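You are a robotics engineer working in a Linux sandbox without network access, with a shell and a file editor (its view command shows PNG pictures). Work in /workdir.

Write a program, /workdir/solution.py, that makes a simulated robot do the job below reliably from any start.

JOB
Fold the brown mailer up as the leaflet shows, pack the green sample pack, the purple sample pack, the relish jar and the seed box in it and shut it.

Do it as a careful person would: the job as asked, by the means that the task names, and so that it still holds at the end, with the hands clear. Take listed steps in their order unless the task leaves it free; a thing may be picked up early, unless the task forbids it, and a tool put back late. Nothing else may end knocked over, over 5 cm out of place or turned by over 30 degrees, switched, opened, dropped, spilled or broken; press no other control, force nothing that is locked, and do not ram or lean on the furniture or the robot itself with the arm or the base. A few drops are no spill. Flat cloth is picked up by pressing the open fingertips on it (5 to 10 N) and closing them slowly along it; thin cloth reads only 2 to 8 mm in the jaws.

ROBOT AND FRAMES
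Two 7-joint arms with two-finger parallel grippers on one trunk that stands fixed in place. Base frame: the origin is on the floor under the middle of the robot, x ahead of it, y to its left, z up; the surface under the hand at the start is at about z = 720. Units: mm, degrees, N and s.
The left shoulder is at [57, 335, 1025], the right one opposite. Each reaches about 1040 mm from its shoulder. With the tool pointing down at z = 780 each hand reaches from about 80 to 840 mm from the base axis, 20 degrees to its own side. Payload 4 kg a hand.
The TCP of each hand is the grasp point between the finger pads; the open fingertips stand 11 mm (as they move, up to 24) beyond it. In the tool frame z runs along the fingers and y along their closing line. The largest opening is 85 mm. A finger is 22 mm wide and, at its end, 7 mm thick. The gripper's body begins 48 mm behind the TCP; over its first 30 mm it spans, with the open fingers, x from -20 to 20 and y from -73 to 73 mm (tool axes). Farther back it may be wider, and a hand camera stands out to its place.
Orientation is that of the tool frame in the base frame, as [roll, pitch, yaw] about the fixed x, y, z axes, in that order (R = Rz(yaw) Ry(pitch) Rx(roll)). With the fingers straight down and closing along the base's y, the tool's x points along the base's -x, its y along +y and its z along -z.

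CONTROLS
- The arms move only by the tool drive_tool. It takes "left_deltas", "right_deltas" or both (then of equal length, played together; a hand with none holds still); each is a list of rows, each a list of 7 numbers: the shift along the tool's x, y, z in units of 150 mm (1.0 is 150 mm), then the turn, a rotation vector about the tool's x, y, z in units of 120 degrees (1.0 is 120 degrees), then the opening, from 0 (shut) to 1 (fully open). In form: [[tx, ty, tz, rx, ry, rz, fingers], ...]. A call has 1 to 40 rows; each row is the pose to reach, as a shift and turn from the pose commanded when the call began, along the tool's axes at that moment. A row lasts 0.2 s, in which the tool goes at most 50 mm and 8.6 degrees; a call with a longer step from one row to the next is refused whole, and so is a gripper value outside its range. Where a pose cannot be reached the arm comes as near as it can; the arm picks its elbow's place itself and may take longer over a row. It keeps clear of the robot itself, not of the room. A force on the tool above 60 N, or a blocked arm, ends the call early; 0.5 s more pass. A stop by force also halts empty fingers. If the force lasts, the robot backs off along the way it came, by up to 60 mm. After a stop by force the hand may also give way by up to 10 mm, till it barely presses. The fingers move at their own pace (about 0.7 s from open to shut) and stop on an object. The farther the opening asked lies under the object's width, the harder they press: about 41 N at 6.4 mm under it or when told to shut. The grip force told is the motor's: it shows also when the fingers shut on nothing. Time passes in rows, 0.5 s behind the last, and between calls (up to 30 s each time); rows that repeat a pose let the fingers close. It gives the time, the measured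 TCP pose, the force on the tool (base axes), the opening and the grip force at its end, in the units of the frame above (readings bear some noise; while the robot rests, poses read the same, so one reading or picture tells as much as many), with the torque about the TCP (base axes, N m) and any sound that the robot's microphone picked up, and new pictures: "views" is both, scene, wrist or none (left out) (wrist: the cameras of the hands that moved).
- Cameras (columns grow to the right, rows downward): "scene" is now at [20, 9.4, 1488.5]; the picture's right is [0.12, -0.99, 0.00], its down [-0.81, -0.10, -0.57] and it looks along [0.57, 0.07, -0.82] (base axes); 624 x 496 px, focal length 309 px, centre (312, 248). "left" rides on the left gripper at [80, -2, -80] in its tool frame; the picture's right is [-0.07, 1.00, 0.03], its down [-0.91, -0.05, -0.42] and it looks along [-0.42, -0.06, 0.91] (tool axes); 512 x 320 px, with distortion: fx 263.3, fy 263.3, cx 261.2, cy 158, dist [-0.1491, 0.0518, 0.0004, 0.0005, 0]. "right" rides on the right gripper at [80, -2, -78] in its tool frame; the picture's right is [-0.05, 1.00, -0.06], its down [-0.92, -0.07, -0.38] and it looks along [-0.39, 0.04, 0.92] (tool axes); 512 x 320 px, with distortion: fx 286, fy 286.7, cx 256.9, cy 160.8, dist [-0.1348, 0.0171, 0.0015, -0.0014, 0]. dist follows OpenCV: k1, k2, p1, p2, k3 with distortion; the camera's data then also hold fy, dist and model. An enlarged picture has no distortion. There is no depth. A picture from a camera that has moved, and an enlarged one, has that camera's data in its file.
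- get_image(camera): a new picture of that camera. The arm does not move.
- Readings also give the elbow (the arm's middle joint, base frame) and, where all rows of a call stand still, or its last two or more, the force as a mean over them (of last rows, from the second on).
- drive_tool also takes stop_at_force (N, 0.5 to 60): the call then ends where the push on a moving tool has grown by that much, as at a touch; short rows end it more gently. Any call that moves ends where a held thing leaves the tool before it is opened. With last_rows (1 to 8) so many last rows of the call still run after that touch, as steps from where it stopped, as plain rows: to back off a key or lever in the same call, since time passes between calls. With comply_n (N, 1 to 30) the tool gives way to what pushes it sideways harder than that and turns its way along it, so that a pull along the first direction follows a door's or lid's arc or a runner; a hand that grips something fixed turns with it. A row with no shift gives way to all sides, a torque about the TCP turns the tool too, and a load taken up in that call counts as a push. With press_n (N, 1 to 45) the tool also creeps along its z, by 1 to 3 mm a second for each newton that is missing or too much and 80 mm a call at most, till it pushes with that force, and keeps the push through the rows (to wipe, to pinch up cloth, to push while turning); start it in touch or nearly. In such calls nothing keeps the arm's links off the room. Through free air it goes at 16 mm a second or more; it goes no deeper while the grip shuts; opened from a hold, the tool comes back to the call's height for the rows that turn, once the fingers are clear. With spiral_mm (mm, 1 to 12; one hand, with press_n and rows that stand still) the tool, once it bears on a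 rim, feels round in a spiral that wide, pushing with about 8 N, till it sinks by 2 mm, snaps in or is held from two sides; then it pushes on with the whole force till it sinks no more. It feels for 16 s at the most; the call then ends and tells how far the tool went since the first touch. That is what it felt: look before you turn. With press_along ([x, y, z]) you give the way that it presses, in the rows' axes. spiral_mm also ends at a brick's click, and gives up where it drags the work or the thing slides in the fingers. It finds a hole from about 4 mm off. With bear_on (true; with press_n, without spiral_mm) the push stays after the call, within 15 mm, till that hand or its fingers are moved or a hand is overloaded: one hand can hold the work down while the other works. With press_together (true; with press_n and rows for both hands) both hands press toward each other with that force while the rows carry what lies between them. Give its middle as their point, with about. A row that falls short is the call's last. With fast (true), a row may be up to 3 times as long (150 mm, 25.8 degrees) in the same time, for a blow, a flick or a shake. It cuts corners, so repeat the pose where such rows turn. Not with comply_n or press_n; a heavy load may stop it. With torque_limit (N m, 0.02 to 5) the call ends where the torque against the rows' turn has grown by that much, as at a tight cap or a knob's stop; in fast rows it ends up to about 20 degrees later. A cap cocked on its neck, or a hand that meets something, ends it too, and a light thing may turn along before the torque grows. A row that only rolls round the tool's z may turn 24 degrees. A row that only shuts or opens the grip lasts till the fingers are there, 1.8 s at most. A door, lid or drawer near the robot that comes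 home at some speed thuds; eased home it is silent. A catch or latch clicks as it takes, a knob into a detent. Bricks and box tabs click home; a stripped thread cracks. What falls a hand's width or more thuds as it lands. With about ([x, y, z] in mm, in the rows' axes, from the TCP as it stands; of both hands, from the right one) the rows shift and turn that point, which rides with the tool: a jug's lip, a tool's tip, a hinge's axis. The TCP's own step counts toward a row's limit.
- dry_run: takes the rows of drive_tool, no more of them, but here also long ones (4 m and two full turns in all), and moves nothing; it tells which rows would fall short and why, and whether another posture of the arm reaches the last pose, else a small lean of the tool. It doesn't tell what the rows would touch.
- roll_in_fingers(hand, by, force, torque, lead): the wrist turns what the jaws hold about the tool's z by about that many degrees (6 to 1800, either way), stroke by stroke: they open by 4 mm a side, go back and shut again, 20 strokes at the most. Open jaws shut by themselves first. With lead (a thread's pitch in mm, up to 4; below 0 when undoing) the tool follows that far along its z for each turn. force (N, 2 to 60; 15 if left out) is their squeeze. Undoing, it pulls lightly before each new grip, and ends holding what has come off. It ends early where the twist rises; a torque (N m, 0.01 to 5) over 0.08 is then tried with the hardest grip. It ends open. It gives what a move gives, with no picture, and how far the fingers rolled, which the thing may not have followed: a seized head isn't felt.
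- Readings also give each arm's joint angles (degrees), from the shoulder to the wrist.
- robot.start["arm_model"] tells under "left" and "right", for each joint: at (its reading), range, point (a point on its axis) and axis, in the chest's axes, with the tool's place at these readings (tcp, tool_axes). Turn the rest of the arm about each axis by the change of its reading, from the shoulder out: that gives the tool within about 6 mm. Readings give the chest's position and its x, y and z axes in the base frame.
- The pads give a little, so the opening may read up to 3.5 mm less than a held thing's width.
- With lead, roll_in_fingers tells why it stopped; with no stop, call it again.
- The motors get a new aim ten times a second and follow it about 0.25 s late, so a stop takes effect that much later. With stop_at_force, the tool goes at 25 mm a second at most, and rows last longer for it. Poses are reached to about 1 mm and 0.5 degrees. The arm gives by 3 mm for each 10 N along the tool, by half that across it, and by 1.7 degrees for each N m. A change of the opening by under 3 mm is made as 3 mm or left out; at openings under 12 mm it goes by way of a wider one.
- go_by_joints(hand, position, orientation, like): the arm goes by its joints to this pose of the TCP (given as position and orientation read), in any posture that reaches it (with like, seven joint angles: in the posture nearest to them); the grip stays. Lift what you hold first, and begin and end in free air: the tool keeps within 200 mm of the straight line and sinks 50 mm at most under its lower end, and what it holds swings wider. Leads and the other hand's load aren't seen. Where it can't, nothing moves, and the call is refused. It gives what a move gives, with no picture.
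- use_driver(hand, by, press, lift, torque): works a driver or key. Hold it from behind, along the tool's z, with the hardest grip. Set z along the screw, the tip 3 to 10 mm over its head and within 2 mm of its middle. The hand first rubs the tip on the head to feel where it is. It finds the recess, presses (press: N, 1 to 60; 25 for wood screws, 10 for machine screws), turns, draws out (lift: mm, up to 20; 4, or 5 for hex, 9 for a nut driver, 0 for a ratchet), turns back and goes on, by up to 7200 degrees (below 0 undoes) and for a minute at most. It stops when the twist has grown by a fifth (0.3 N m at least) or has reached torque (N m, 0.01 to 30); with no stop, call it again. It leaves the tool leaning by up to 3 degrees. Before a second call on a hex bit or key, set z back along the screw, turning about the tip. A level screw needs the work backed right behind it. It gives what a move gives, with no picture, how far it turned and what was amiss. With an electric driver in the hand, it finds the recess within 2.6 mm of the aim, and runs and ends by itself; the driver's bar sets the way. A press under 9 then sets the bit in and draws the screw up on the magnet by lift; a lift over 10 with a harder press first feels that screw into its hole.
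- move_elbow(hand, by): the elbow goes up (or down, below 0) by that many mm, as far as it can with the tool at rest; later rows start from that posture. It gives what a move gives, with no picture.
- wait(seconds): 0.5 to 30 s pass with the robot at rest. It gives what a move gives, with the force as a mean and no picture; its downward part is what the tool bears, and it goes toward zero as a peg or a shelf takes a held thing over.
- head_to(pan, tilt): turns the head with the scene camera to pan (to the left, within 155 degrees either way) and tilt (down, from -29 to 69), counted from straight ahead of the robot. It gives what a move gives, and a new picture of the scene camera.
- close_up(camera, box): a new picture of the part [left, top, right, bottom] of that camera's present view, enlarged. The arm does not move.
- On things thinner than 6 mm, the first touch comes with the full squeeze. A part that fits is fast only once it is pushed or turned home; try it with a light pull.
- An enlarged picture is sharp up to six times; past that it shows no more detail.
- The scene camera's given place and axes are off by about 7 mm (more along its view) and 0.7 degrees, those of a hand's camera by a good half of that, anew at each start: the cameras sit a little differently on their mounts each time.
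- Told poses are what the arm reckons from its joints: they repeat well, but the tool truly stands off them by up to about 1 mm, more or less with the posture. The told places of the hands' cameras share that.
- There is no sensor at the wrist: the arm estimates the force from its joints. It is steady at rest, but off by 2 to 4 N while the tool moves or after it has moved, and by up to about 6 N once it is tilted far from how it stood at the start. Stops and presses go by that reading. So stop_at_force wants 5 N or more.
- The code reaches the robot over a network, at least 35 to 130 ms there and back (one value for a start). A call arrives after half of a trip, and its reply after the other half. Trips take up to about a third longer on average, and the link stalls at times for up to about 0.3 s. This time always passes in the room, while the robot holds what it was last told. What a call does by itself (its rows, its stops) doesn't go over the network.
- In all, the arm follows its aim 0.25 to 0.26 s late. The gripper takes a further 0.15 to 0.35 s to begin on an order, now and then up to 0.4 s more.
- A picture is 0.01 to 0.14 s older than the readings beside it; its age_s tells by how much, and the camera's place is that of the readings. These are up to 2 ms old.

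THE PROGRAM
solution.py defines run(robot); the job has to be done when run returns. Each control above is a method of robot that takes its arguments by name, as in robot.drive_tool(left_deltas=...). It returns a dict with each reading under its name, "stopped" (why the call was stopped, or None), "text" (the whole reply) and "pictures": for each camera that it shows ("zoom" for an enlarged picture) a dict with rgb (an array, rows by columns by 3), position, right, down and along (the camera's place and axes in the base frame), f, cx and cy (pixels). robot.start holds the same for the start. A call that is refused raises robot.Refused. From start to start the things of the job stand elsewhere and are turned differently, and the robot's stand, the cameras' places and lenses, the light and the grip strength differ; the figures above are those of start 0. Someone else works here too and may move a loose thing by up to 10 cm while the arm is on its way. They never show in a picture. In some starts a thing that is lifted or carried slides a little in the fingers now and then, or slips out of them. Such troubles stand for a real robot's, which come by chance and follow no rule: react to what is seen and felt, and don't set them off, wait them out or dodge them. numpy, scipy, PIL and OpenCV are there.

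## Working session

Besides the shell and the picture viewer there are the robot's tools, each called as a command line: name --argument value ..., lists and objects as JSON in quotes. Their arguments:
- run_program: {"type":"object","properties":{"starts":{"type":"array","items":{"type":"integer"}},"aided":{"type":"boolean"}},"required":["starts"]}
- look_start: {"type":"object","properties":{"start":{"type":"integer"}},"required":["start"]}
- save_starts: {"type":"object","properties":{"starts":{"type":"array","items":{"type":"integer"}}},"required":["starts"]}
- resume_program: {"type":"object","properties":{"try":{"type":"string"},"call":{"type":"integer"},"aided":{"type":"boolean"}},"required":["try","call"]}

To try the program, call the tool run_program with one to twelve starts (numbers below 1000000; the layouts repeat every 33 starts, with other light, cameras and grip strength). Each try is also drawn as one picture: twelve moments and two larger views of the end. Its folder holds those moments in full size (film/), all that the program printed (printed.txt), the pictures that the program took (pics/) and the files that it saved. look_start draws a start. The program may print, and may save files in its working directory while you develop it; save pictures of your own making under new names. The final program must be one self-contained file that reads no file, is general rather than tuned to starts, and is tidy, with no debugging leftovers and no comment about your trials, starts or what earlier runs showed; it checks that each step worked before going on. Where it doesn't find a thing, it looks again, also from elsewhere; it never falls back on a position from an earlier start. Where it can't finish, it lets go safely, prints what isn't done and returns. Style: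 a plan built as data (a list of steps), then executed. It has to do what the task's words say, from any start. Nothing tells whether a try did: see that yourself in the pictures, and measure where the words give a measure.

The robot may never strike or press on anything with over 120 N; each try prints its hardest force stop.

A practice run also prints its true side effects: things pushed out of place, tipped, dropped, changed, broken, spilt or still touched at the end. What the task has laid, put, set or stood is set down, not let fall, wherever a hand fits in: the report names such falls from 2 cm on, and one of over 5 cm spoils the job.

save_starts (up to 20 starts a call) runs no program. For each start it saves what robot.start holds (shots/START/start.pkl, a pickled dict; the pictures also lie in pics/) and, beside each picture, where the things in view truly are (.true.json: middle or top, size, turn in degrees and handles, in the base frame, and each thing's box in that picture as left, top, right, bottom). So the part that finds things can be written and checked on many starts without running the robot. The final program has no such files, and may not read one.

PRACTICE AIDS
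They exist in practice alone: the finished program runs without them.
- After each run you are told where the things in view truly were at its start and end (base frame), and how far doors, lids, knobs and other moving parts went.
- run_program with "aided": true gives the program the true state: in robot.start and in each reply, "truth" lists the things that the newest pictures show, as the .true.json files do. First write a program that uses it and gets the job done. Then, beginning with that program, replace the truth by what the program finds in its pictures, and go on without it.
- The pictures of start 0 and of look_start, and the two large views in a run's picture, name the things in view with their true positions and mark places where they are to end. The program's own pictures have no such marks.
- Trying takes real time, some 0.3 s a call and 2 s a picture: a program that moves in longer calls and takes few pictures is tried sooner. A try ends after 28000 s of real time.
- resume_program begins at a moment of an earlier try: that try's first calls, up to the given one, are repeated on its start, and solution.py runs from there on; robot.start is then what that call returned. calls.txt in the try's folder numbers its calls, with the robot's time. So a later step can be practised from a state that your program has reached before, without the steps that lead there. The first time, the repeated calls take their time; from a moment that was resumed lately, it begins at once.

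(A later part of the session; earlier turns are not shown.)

run_program --starts '[0]' --aided true

```text
start 0: the program ran to its end; ended at 2 s after 10 calls; force stops 0; side effects: none; picture: runs/003_start0/film.png
truly, at the start (base frame, mm): brown mailer middle [546.0, 57.0, 721.0], turned -19.0 degrees; sample pack middle [791.0, 355.0, 736.0], turned -71.0 degrees; brown mailer inside top [548.0, 61.0, 723.0], turned -19.0 degrees; sample pack middle [559.0, 458.0, 736.0], turned 175.0 degrees; relish jar middle [598.0, -286.0, 736.0], turned 99.0 degrees; seed box middle [494.0, -126.0, 728.0], turned -15.0 degrees; brown mailer left lid wing middle [500.0, 254.0, 721.0], turned to 0.0 degrees (shut 90.0, open 0.0); brown mailer tuck flap middle [629.0, 293.0, 721.0], turned to -0.0 degrees (shut 90.0, open 0.0); brown mailer lid middle [602.0, 217.0, 721.0], turned to -0.0 degrees (shut 90.0, open 0.0); brown mailer left back ear middle [461.0, 176.0, 721.0], turned to 0.0 degrees (shut 90.0, open 0.0); brown mailer back wall middle [575.0, 138.0, 721.0], turned to -0.0 degrees (shut 90.0, open 0.0); brown mailer front wall middle [518.0, -23.0, 721.0], turned to 0.0 degrees (shut 90.0, open 0.0); brown mailer right front ear middle [632.0, -62.0, 721.0], turned to -0.0 degrees (shut 90.0, open 0.0); brown mailer right lid wing middle [705.0, 183.0, 721.0], turned to 0.0 degrees (shut 90.0, open 0.0); brown mailer left outer wall middle [426.0, 99.0, 721.0], turned to -0.0 degrees (shut 90.0, open 0.0); brown mailer left front ear middle [406.0, 17.0, 721.0], turned to -0.0 degrees (shut 90.0, open 0.0)
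truly, at the end (base frame, mm): brown mailer middle [546.0, 57.0, 721.0], turned -19.0 degrees; sample pack middle [791.0, 355.0, 736.0], turned -71.0 degrees; brown mailer inside top [548.0, 61.0, 723.0], turned -19.0 degrees; sample pack middle [559.0, 458.0, 736.0], turned 175.0 degrees; relish jar middle [598.0, -286.0, 736.0], turned 99.0 degrees; seed box middle [494.0, -126.0, 728.0], turned -15.0 degrees; brown mailer left lid wing middle [500.0, 254.0, 721.0], turned to 0.0 degrees (shut 90.0, open 0.0); brown mailer tuck flap middle [629.0, 293.0, 721.0], turned to -0.0 degrees (shut 90.0, open 0.0); brown mailer lid middle [602.0, 217.0, 721.0], turned to -0.0 degrees (shut 90.0, open 0.0); brown mailer left back ear middle [461.0, 176.0, 721.0], turned to 0.0 degrees (shut 90.0, open 0.0); brown mailer back wall middle [575.0, 138.0, 721.0], turned to -0.0 degrees (shut 90.0, open 0.0); brown mailer front wall middle [518.0, -23.0, 721.0], turned to 0.0 degrees (shut 90.0, open 0.0); brown mailer right front ear middle [632.0, -62.0, 721.0], turned to -0.0 degrees (shut 90.0, open 0.0); brown mailer right lid wing middle [705.0, 183.0, 721.0], turned to 0.0 degrees (shut 90.0, open 0.0); brown mailer left outer wall middle [426.0, 99.0, 721.0], turned to -0.0 degrees (shut 90.0, open 0.0); brown mailer left front ear middle [406.0, 17.0, 721.0], turned to -0.0 degrees (shut 90.0, open 0.0)
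truly, parts that move: brown mailer left lid wing turns from 90 (shut) to 0 (open) degrees: 0 at the start, 0 to 0 on the way, 0 at the end; brown mailer tuck flap turns from 90 (shut) to 0 (open) degrees: -0 at the start, -0 to -0 on the way, -0 at the end; brown mailer lid turns from 90 (shut) to 0 (open) degrees: -0 at the start, -0 to -0 on the way, -0 at the end; brown mailer left back ear turns from 90 (shut) to 0 (open) degrees: 0 at the start, 0 to 0 on the way, 0 at the end; brown mailer back wall turns from 90 (shut) to 0 (open) degrees: -0 at the start, -0 to -0 on the way, -0 at the end; brown mailer front wall turns from 90 (shut) to 0 (open) degrees: 0 at the start, 0 to 0 on the way, 0 at the end; brown mailer right front ear turns from 90 (shut) to 0 (open) degrees: -0 at the start, -0 to -0 on the way, -0 at the end; brown mailer right lid wing turns from 90 (shut) to 0 (open) degrees: 0 at the start, 0 to 0 on the way, 0 at the end
open": [90.0, 0.0]}, {"name": "brown mailer left back ear", "centre": [461.0, 176.0, 721.0], "handles": [[441.0, 179.0, 721.0]], "moves": "turns", "axis": [0.33, 0.94, 0.0], "pivot": [485.0, 170.0, 721.0], "now": 0.0, "shut_open": [90.0, 0.0]}, {"name": "brown mailer back wall", "centre": [575.0, 138.0, 721.0], "moves": "turns", "axis": [0.94, -0.33, 0.0], "pivot": [565.0, 111.0, 721.0], "now": -0.0, "shut_open": [90.0, 0.0]}, {"name": "brown mailer front wall", "centre": [518.0, -23.0, 721.0], "moves": "turns", "axis": [-0.94, 0.33, 0.0], "pivot": [528.0, 4.0, 721.0], "now": 0.0, "shut_open": [90.0, 0.0]}, {"name": "brown mailer right front ear", "centre": [632.0, -62.0, 721.0], "handles": [[652.0, -64.0, 721.0]], "moves": "turns", "axis": [-0.33, -0.94, 0.0], "pivot": [608.0, -55.0, 721.0], "now": -0.0, "shut_open": [90.0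, 0.0]}, {"name": "brown mailer right lid wing", "centre": [705.0, 183.0, 721.0], "handles": [[727.0, 187.0, 721.0]], "moves": "turns", "axis": [-0.33, -0.94, 0.0], "pivot": [684.0, 187.0, 721.0], "now": 0.0, "shut_open": [90.0, 0.0]}, {"name": "brown mailer left outer wall", "centre": [426.0, 99.0, 721.0], "moves": "turns", "axis": [0.33, 0.94, 0.0], "pivot": [454.0, 90.0, 721.0], "now": -0.0, "shut_open": [90.0, 0.0]}, {"name": "brown mailer left front ear", "centre": [406.0, 17.0, 721.0], "handles": [[388.0, 27.0, 721.0]], "moves": "turns", "axis": [0.33, 0.94, 0.0], "pivot": [428.0, 7.0, 721.0], "now": -0.0, "shut_open": [90.0, 0.0]}]
blankL {'position': array([ 456.4,  321.8, 1058.5]), 'right': array([ 0.0727,  0.997 , -0.029 ]), 'down': array([ 0.9051, -0.0537,  0.4218]), 'along': array([ 0.4189, -0.0569, -0.9063]), 'f': 289.4, 'cx': 323.8, 'cy': 194.4, 'age_s': 0.05} (320, 512, 3)
purple {'position': array([ 456.4,  321.8, 1058.5]), 'right': array([ 0.0727,  0.997 , -0.029 ]), 'down': array([ 0.9051, -0.0537,  0.4218]), 'along': array([ 0.4189, -0.0569, -0.9063]), 'f': 981.8, 'cx': -211.1, 'cy': 312.4, 'age_s': 0.033} (320, 512, 3)
green {'position': array([ 456.4,  321.8, 1058.5]), 'right': array([ 0.0726,  0.997 , -0.029 ]), 'down': array([ 0.9051, -0.0537,  0.4218]), 'along': array([ 0.419 , -0.0569, -0.9063]), 'f': 1101.1, 'cx': 62.9, 'cy': -261.5, 'age_s': 0.039} (320, 512, 3)
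jar {'position': array([  20. ,    9.4, 1488.5]), 'right': array([ 0.123 , -0.9924,  0.    ]), 'down': array([-0.8148, -0.101 , -0.5708]), 'along': array([ 0.5665,  0.0702, -0.8211]), 'f': 3066.6, 'cx': -957.8, 'cy': 277.8, 'age_s': 0.05} (496, 624, 3)
```

```bash
cd /workdir; ls -R runs/003_start0; cat runs/003_start0/calls.txt; cd runs/003_start0; python3 -c "
from PIL import Image
ims=[Image.open(f'leaf{i}.png') for i in (1,2,3,4)]
o=Image.new('RGB',(1248,992))
for i,m in enumerate(ims): o.paste(m,((i%2)*624,(i//2)*496))
o.save('/tmp/leaf.png')
ims=[Image.open(f'{i}.png') for i in ('blank','jar','purple','green')]
o=Image.new('RGB',(1248,992))
for i,m in enumerate(ims): o.paste(m,((i%2)*624,(i//2)*496))
o.save('/tmp/oth.png')
Image.open('blankL.png').resize((1280,800),Image.LANCZOS).save('/tmp/bl.png')
Image.open('leaf.png').resize((1248,992),Image.LANCZOS).save('/tmp/leaf0.png')
"
```

```text
runs/003_start0:
blank.png
blankL.png
calls.txt
film
film.png
green.png
jar.png
leaf.png
leaf1.png
leaf2.png
leaf3.png
leaf4.png
pics
printed.txt
purple.png
solution.py

runs/003_start0/film:
00_0s.png
01_0s.png
02_0s.png
03_0s.png
04_0s.png
05_0s.png
06_2s.png
07_2s.png
08_2s.png
09_2s.png
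10_2s.png
11_2s.png

runs/003_start0/pics:
000_left.json
000_left.png
000_right.json
000_right.png
000_scene.json
000_scene.png
001_zoom.json
001_zoom.png
002_zoom.json
002_zoom.png
003_zoom.json
003_zoom.png
004_zoom.json
004_zoom.png
005_zoom.json
005_zoom.png
006_zoom.json
006_zoom.png
007_zoom.json
007_zoom.png
008_zoom.json
008_zoom.png
009_zoom.json
009_zoom.png
010_zoom.json
010_zoom.png
1 0.1 s close_up
2 0.3 s close_up
3 0.5 s close_up
4 0.7 s close_up
5 0.9 s close_up
6 1.1 s close_up
7 1.4 s close_up
8 1.5 s close_up
9 1.6 s close_up
10 1.8 s close_up
```

View /tmp/leaf.png

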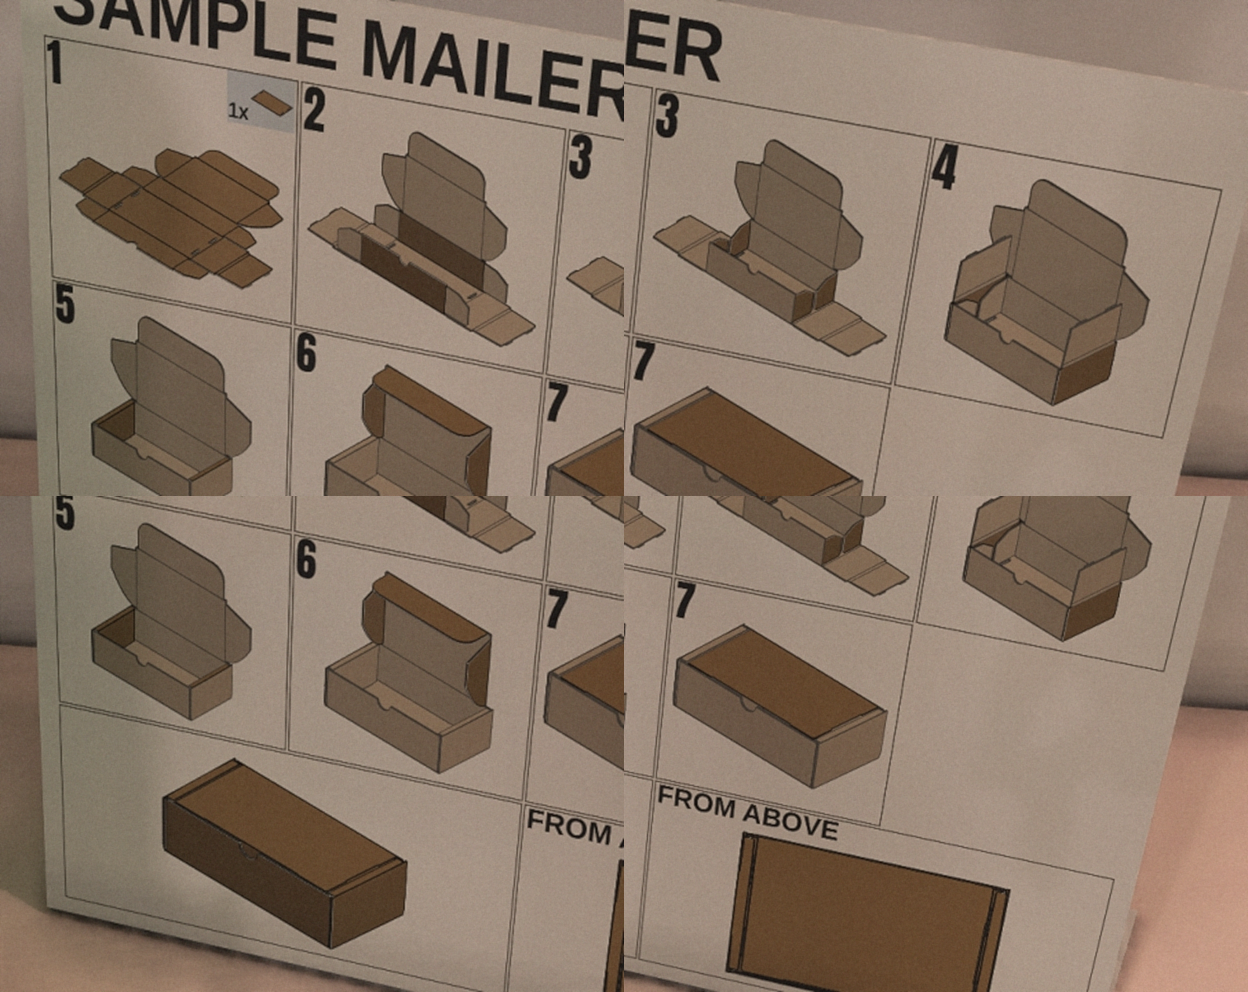

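View /tmp/oth.png

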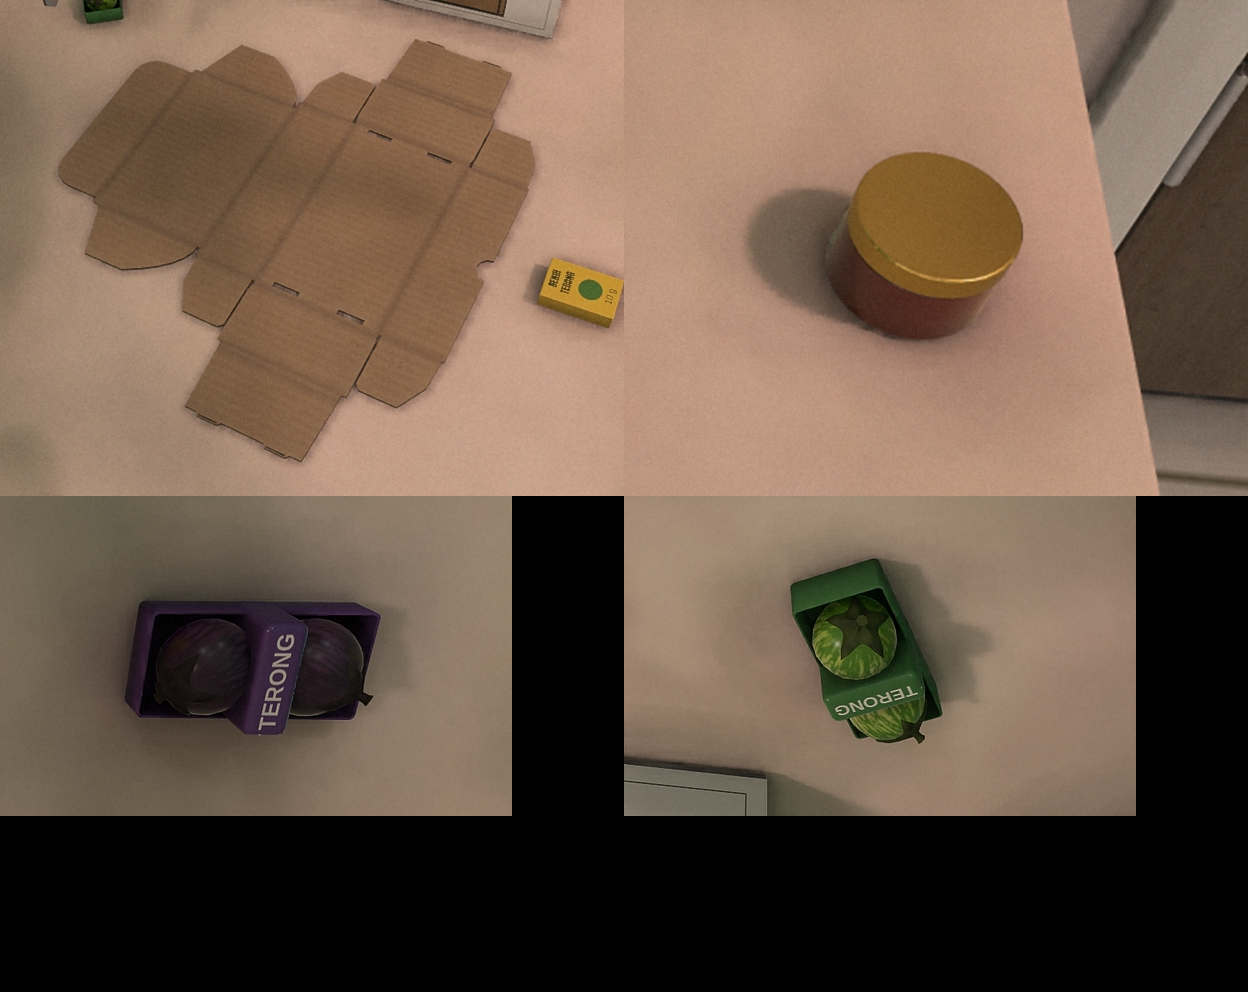

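View /tmp/bl.png

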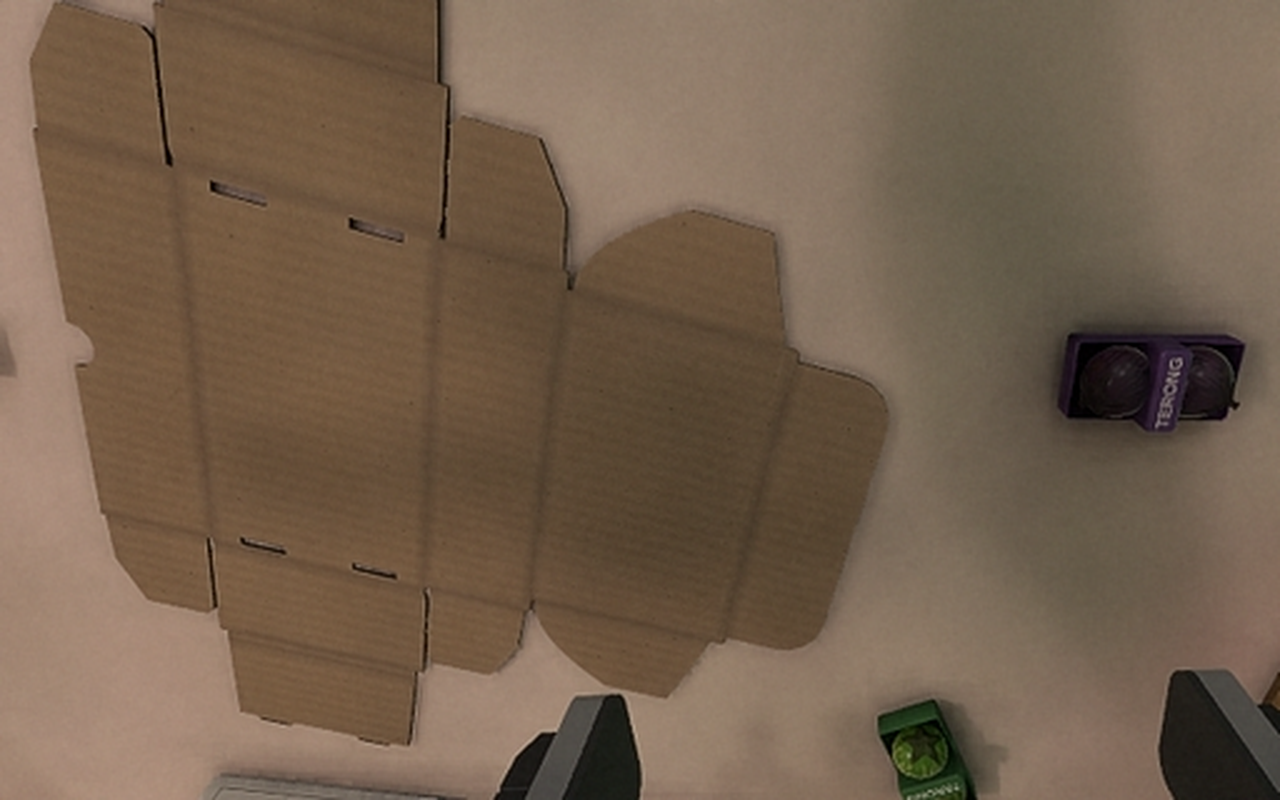

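```bash
cd /workdir; mkdir -p dev; cat > dev/survey.py <<'E'
import json,pickle,numpy as np,collections
P=collections.defaultdict(list)
for s in range(33):
    th={}
    for c in ('scene','left','right'):
        for t in json.load(open(f'shots/{s}/pics/000_{c}.true.json'))['things']:
            k=(t['name'],tuple(t.get('centre',t.get('top'))))
            th[k]=t
    m=[t for t in th.values() if t['name']=='brown mailer'][0]
    a=np.radians(m['yaw']);R=np.array([[np.cos(a),np.sin(a),0],[-np.sin(a),np.cos(a),0],[0,0,1]])
    d=pickle.load(open(f'shots/{s}/start.pkl','rb'))
    print(s,m['centre'],m['yaw'],m['size'],[(t['name'][:4],int(t['centre'][0]),int(t['centre'][1])) for t in th.values() if 'mailer' not in t['name']])
    for t in th.values():
        if 'moves' in t:
            P[t['name']].append(np.r_[R@(np.array(t['centre'])-m['centre']),R@(np.array(t['pivot'])-m['centre']),R@np.array(t['axis']),t['now'],t['shut_open'][0], R@(np.array(t.get('handles',[m['centre']])[0])-m['centre'])])
np.set_printoptions(precision=1,suppress=True,linewidth=200)
for k,v in P.items(): print(k,len(v),np.mean(v,0),np.std(v,0).max())
E
python3 dev/survey.py; python3 -c "
from PIL import Image
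for g in range(3):
  o=Image.new('RGB',(4*468,3*300))
  for i in range(12):
    s=g*12+i
    if s<33: o.paste(Image.open(f'shots/{s}/pics/000_scene.png').crop((0,0,624,400)).resize((468,300),Image.LANCZOS),((i%4)*468,(i//4)*300))
  o.save(f'/tmp/g{g}.png')
"; pip list 2>/dev/null
```

```text
0 [546.0, 57.0, 721.0] -19.0 [196.0, 113.0, 3.0] [('samp', 791, 355), ('samp', 559, 458), ('reli', 598, -286), ('seed', 494, -126)]
1 [629.0, -22.0, 713.0] 69.0 [196.0, 113.0, 3.0] [('samp', 577, 424), ('samp', 472, -258), ('reli', 720, 327), ('seed', 849, -246)]
2 [462.0, -13.0, 722.0] -110.0 [196.0, 113.0, 3.0] [('samp', 705, -333), ('samp', 737, 140), ('reli', 702, 282), ('seed', 558, -293)]
3 [596.0, -29.0, 719.0] -174.0 [196.0, 113.0, 3.0] [('samp', 815, 280), ('samp', 541, 276), ('reli', 848, -78), ('seed', 727, -333)]
4 [622.0, 49.0, 729.0] 118.0 [196.0, 113.0, 3.0] [('samp', 484, 325), ('samp', 729, 298), ('reli', 699, -300), ('seed', 859, -265), ('shor', 728, 494)]
5 [664.0, 113.0, 716.0] 115.0 [196.0, 113.0, 3.0] [('samp', 411, -166), ('samp', 476, 320), ('reli', 661, 426), ('seed', 544, -177)]
6 [680.0, 17.0, 714.0] 87.0 [196.0, 113.0, 3.0] [('samp', 450, -129), ('samp', 632, 335), ('reli', 540, 236), ('seed', 542, -320)]
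7 [622.0, -114.0, 727.0] 70.0 [196.0, 113.0, 3.0] [('samp', 534, 316), ('samp', 743, -342), ('reli', 755, 250), ('seed', 865, -277)]
8 [529.0, -70.0, 716.0] 3.0 [196.0, 113.0, 3.0] [('samp', 756, -256), ('samp', 737, 228), ('reli', 614, 235), ('seed', 551, -271)]
9 [639.0, 253.0, 714.0] -156.0 [196.0, 113.0, 3.0] [('samp', 844, -130), ('samp', 550, 449), ('reli', 682, 469), ('seed', 592, -143), ('spra', 375, 588)]
10 [619.0, -47.0, 720.0] -2.0 [196.0, 113.0, 3.0] [('samp', 743, 310), ('samp', 770, 228), ('reli', 466, -227), ('seed', 775, -233), ('keep', 504, 690), ('keep', 602, 602), ('tall', 737, 649), ('rod ', 529, 924)]
11 [550.0, -25.0, 730.0] 49.0 [196.0, 113.0, 3.0] [('samp', 843, -216), ('samp', 826, 222), ('reli', 663, 241), ('seed', 785, -98)]
12 [524.0, -89.0, 713.0] -76.0 [196.0, 113.0, 3.0] [('samp', 525, 320), ('samp', 684, 357), ('reli', 713, -218), ('seed', 388, -242)]
13 [541.0, 49.0, 713.0] 41.0 [196.0, 113.0, 3.0] [('samp', 774, 27), ('samp', 598, -172), ('reli', 797, 307), ('seed', 876, -198)]
14 [488.0, 245.0, 713.0] -178.0 [196.0, 113.0, 3.0] [('samp', 777, 160), ('samp', 776, -231), ('reli', 567, 423), ('seed', 664, -338)]
15 [528.0, -95.0, 722.0] -43.0 [196.0, 113.0, 3.0] [('samp', 772, 343), ('samp', 577, 361), ('reli', 708, -283), ('seed', 789, -187)]
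16 [580.0, 40.0, 719.0] -119.0 [196.0, 113.0, 3.0] [('samp', 529, 353), ('samp', 810, 318), ('reli', 566, -316), ('seed', 730, -206)]
17 [569.0, 32.0, 724.0] -41.0 [196.0, 113.0, 3.0] [('samp', 523, 326), ('samp', 810, -97), ('reli', 687, 378), ('seed', 742, -164)]
18 [608.0, 105.0, 721.0] 108.0 [196.0, 113.0, 3.0] [('samp', 738, 309), ('samp', 512, 475), ('reli', 663, -162), ('seed', 772, -319)]
19 [643.0, -26.0, 718.0] 61.0 [196.0, 113.0, 3.0] [('samp', 597, -409), ('samp', 619, 294), ('reli', 900, 223), ('seed', 784, -176)]
20 [607.0, -96.0, 713.0] 139.0 [196.0, 113.0, 3.0] [('samp', 815, -278), ('samp', 985, 118), ('reli', 539, 169), ('seed', 719, -300)]
21 [575.0, 17.0, 716.0] 56.0 [196.0, 113.0, 3.0] [('samp', 595, 408), ('samp', 725, 351), ('reli', 823, -134), ('seed', 768, -43)]
22 [616.0, -119.0, 722.0] -73.0 [196.0, 113.0, 3.0] [('samp', 446, 113), ('samp', 702, 178), ('reli', 563, -382), ('seed', 717, -388)]
23 [529.0, -53.0, 729.0] 5.0 [196.0, 113.0, 3.0] [('samp', 779, -281), ('samp', 913, 322), ('reli', 752, 236), ('seed', 888, -261), ('keep', 486, 582), ('keep', 597, 563), ('rod ', 533, 840)]
24 [656.0, 51.0, 728.0] 107.0 [196.0, 113.0, 3.0] [('samp', 597, -203), ('samp', 767, 290), ('reli', 875, 67), ('seed', 892, -77)]
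25 [641.0, 7.0, 721.0] 55.0 [196.0, 113.0, 3.0] [('samp', 833, -321), ('samp', 853, 245), ('reli', 630, 273), ('seed', 724, -355)]
26 [595.0, 157.0, 716.0] -161.0 [196.0, 113.0, 3.0] [('samp', 871, 301), ('samp', 884, -80), ('reli', 758, 460), ('seed', 732, -208)]
27 [600.0, -143.0, 727.0] 65.0 [196.0, 113.0, 3.0] [('samp', 474, 261), ('samp', 629, 258), ('reli', 685, -300), ('seed', 771, -264)]
28 [509.0, -93.0, 714.0] -79.0 [196.0, 113.0, 3.0] [('samp', 585, -382), ('samp', 687, 262), ('reli', 536, 328), ('seed', 736, -242)]
29 [443.0, -253.0, 717.0] -15.0 [196.0, 113.0, 3.0] [('samp', 734, -251), ('samp', 770, -364), ('reli', 678, 172), ('seed', 426, 261)]
30 [547.0, -107.0, 727.0] 60.0 [196.0, 113.0, 3.0] [('samp', 596, 361), ('samp', 587, 185), ('reli', 517, -415), ('seed', 729, -345)]
31 [558.0, -67.0, 717.0] -14.0 [196.0, 113.0, 3.0] [('samp', 802, 19), ('samp', 655, 345), ('reli', 416, 301), ('seed', 813, -285)]
32 [576.0, 36.0, 719.0] -114.0 [196.0, 113.0, 3.0] [('samp', 786, 191), ('samp', 657, 339), ('reli', 845, -177), ('seed', 751, -444)]
brown mailer left lid wing 24 [-108.   170.4    0.   -86.6  167.8    0.     0.     1.     0.     0.    90.  -127.7  182.2    0. ] 1.0541875158520277
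brown mailer tuck flap 18 [  0.2 249.8   0.    0.2 224.2   0.    1.    0.    0.    0.   90.    0.4 267.3   0. ] 1.0903711367724533
brown mailer lid 20 [  0.4 169.5   0.    0.3 114.5   0.    1.   -0.    0.    0.   90.    0.    0.    0. ] 0.7134339854130787
brown mailer left back ear 22 [-119.5   84.4    0.   -94.7   86.3    0.     0.     1.     0.     0.    90.  -139.2   80.5    0. ] 0.8773212732367435
brown mailer back wall 19 [ 0.2 85.7  0.   0.  56.6  0.   1.   0.   0.   0.  90.   0.   0.   0. ] 0.5843274410299547
brown mailer front wall 17 [ -0.1 -85.3   0.    0.  -56.3   0.   -1.    0.    0.    0.   90.    0.    0.    0. ] 0.4684465344743354
brown mailer right front ear 19 [119.7 -84.4   0.   94.9 -86.3   0.   -0.   -1.    0.    0.   90.  139.3 -80.4   0. ] 0.614143232571446
brown mailer right lid wing 20 [108.6 170.3   0.   87.4 167.6   0.   -0.   -1.    0.    0.   90.  128.3 182.    0. ] 0.8783154549281982
brown mailer left outer wall 23 [-127.5    0.1    0.   -98.3    0.1    0.     0.     1.     0.     0.    90.     0.     0.     0. ] 0.7266784430798318
brown mailer left front ear 19 [-119.9  -83.9    0.   -95.1  -86.     0.     0.     1.     0.     0.    90.  -139.4  -80.     0. ] 0.6602076130889528
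brown mailer left inner wall 18 [-191.8    0.4    0.  -163.1    0.3    0.     0.     1.     0.     0.    90.  -212.3    0.4    0. ] 1.2669328099390447
brown mailer left wall top 21 [-159.8    0.3    0.  -156.3    0.2    0.     0.     1.     0.     0.    90.     0.     0.     0. ] 0.9572759459211264
brown mailer right back ear 21 [119.8  84.1   0.   94.9  86.3   0.    0.   -1.    0.    0.   90.  139.4  80.2   0. ] 0.8355133010376602
brown mailer right outer wall 21 [127.6   0.2   0.   98.2  -0.    0.    0.   -1.    0.    0.   90.    0.    0.    0. ] 0.647670511606855
brown mailer right wall top 20 [159.9  -0.1   0.  156.4  -0.1   0.    0.   -1.    0.    0.   90.    0.    0.    0. ] 0.9989548360777257
brown mailer right inner wall 19 [191.7   0.1   0.  163.2   0.1   0.    0.   -1.    0.    0.   90.  212.4   0.1   0. ] 1.1262419890919522
```

View /tmp/g0.png

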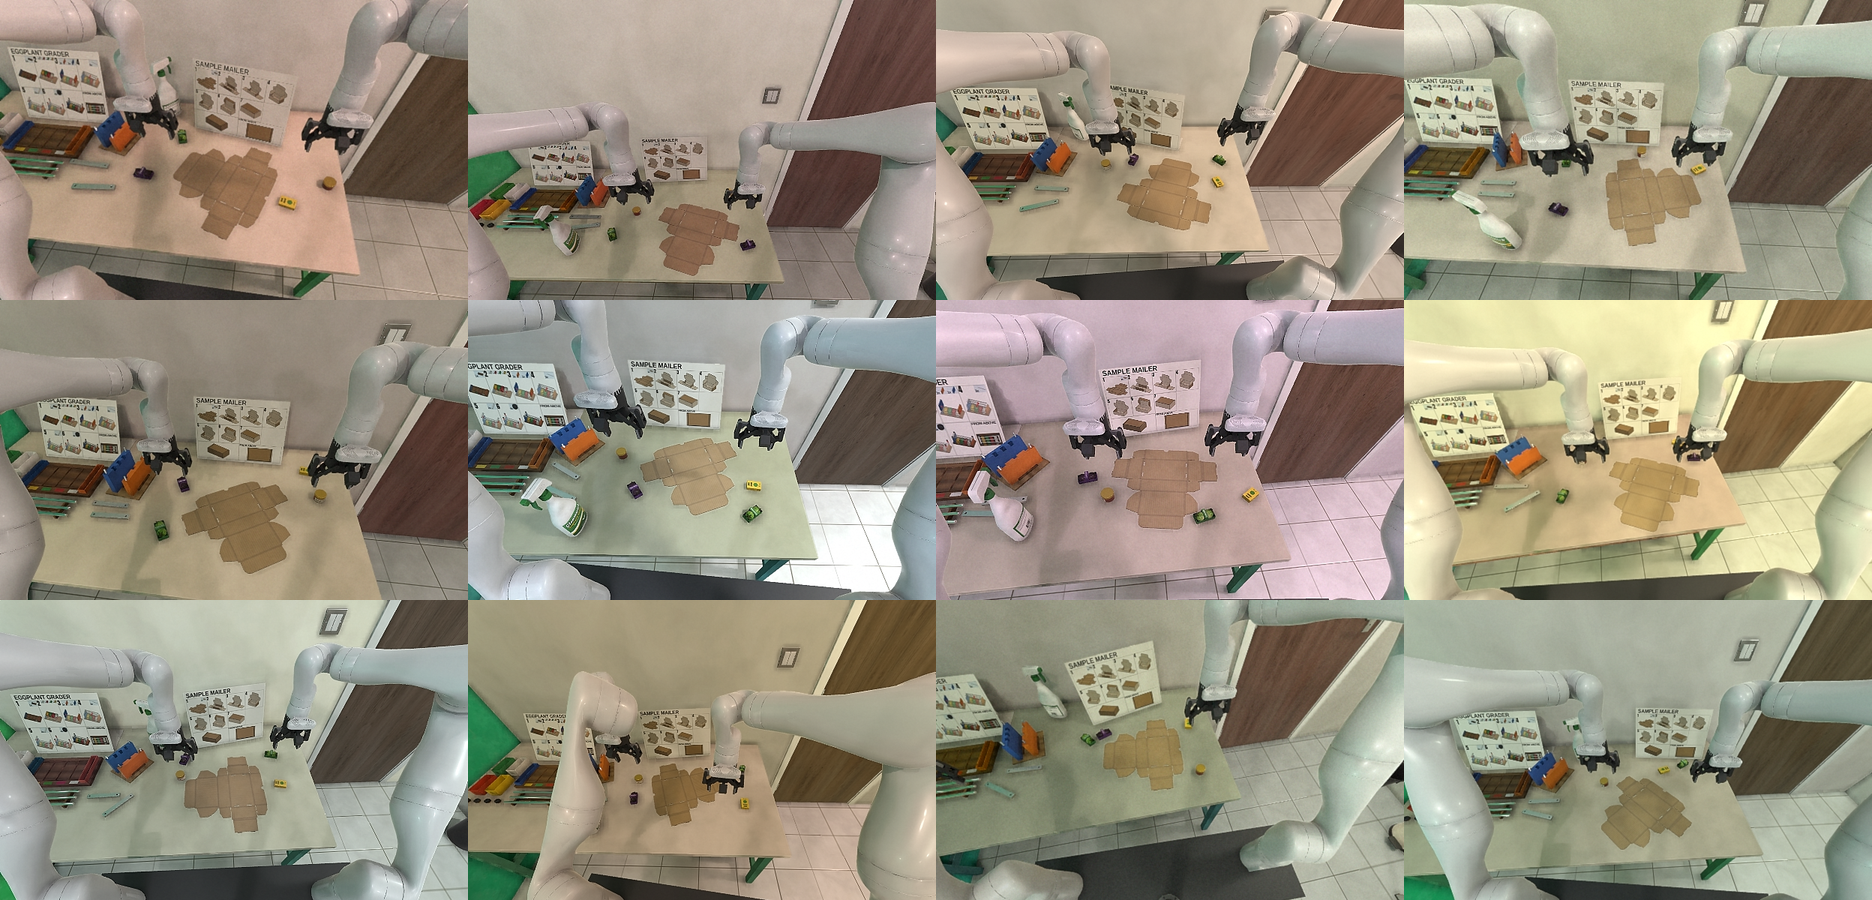

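View /tmp/g1.png

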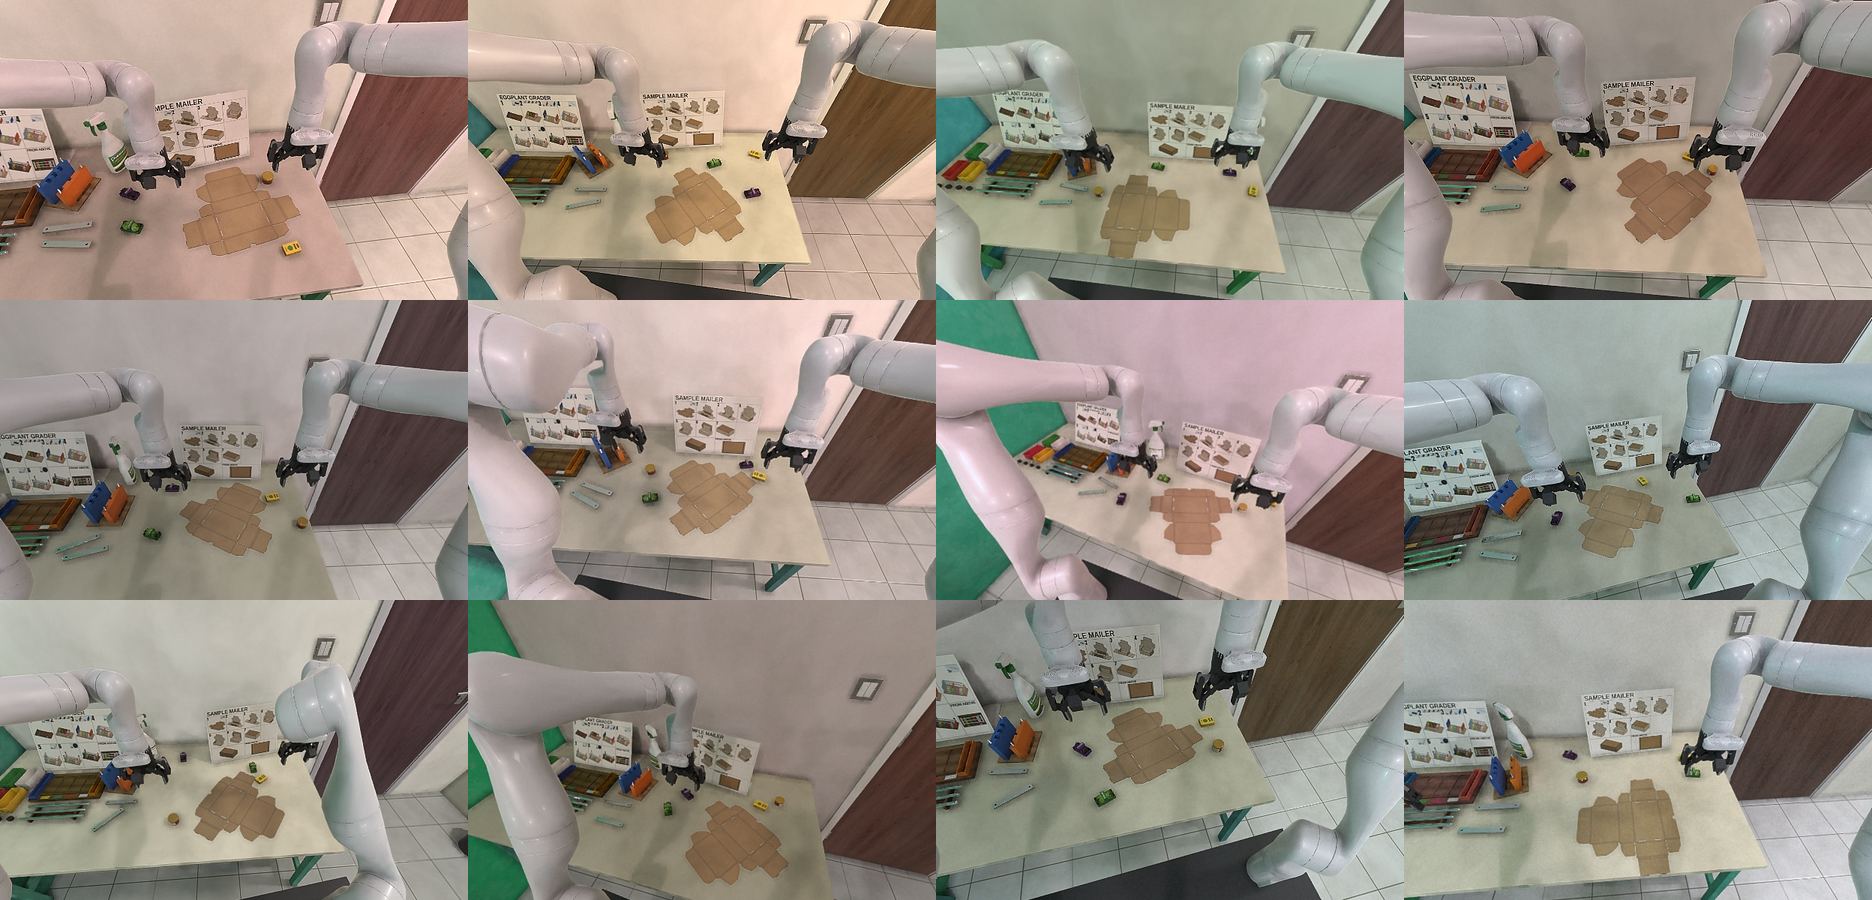

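View /tmp/g2.png

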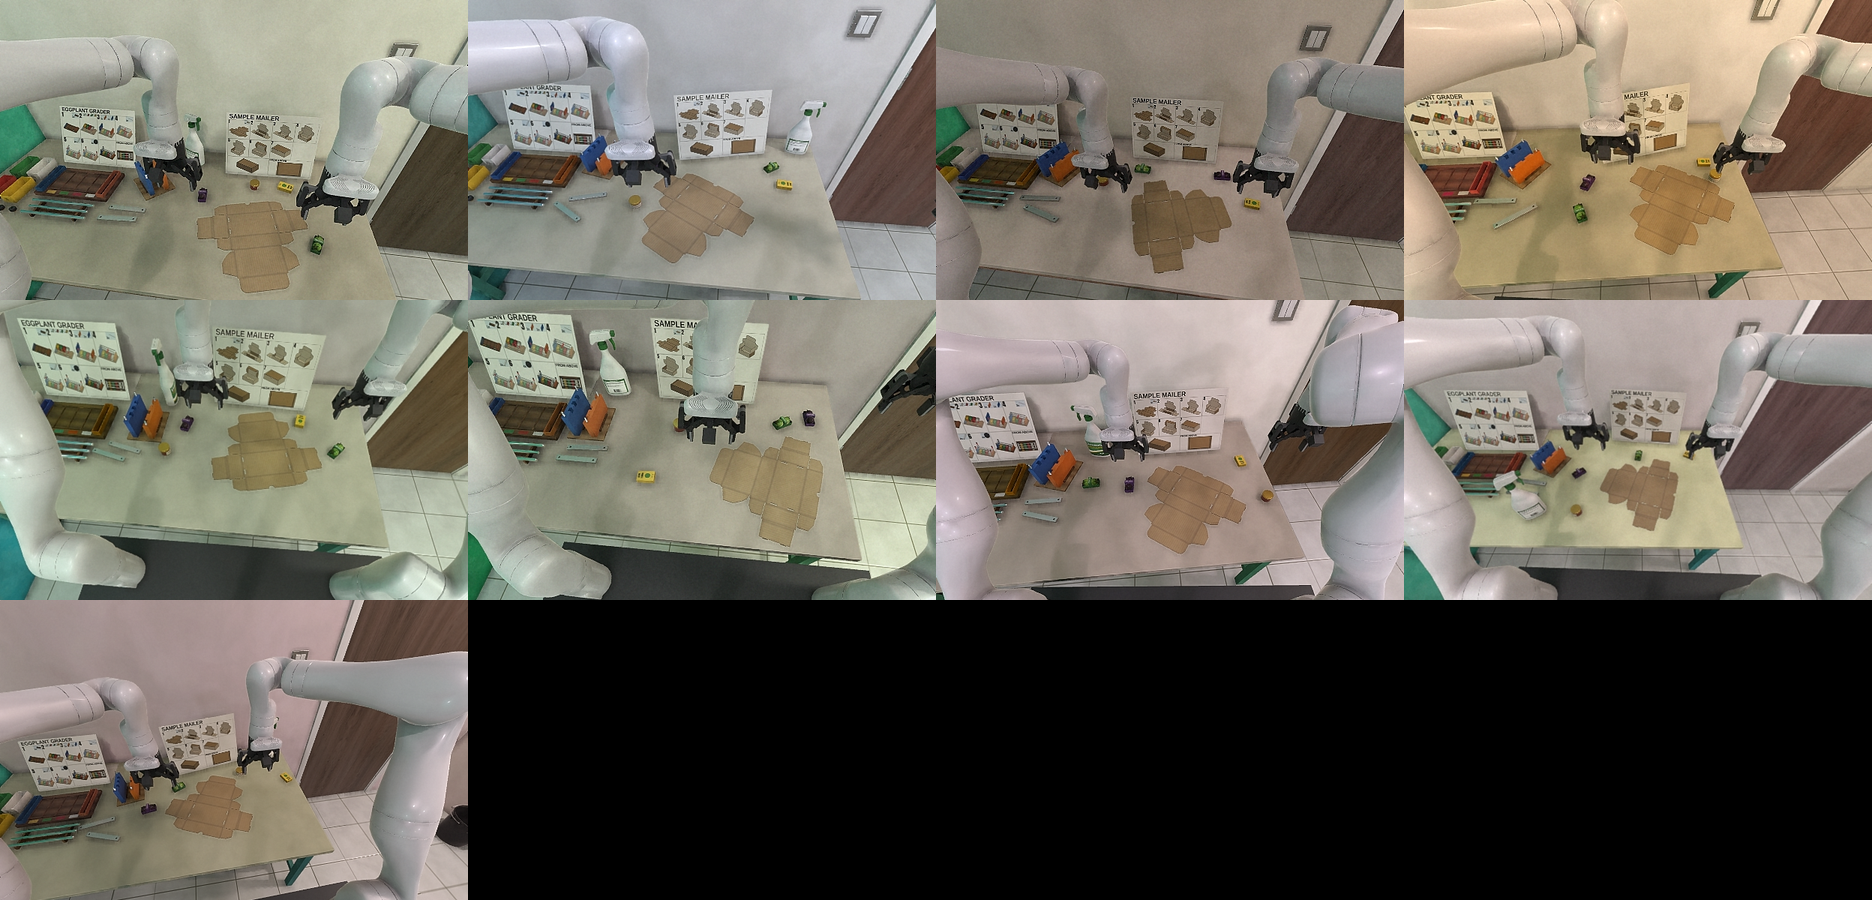

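View /workdir/runs/003_start0/film.png

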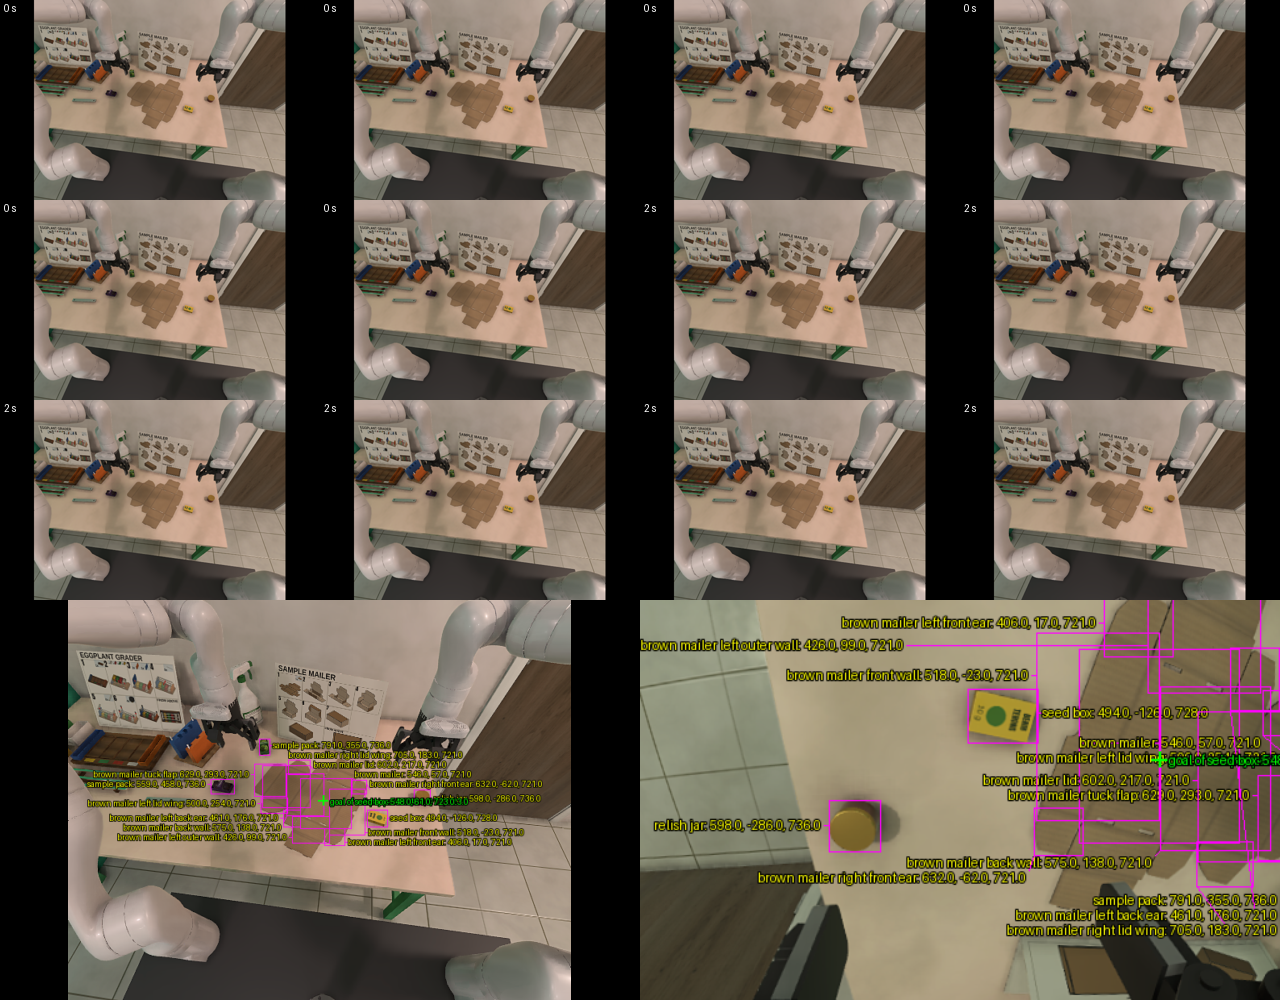

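save_starts --starts '[61,94,127,160,45,78,35,68]'

```text
shots/61: start.pkl, pics/000_scene.true.json, pics/000_right.true.json, pics/000_left.true.json
shots/94: start.pkl, pics/000_scene.true.json, pics/000_right.true.json, pics/000_left.true.json
shots/127: start.pkl, pics/000_scene.true.json, pics/000_right.true.json, pics/000_left.true.json
shots/160: start.pkl, pics/000_scene.true.json, pics/000_right.true.json, pics/000_left.true.json
shots/45: start.pkl, pics/000_scene.true.json, pics/000_right.true.json, pics/000_left.true.json
shots/78: start.pkl, pics/000_scene.true.json, pics/000_right.true.json, pics/000_left.true.json
shots/35: start.pkl, pics/000_scene.true.json, pics/000_right.true.json, pics/000_left.true.json
shots/68: start.pkl, pics/000_scene.true.json, pics/000_right.true.json, pics/000_left.true.json
```

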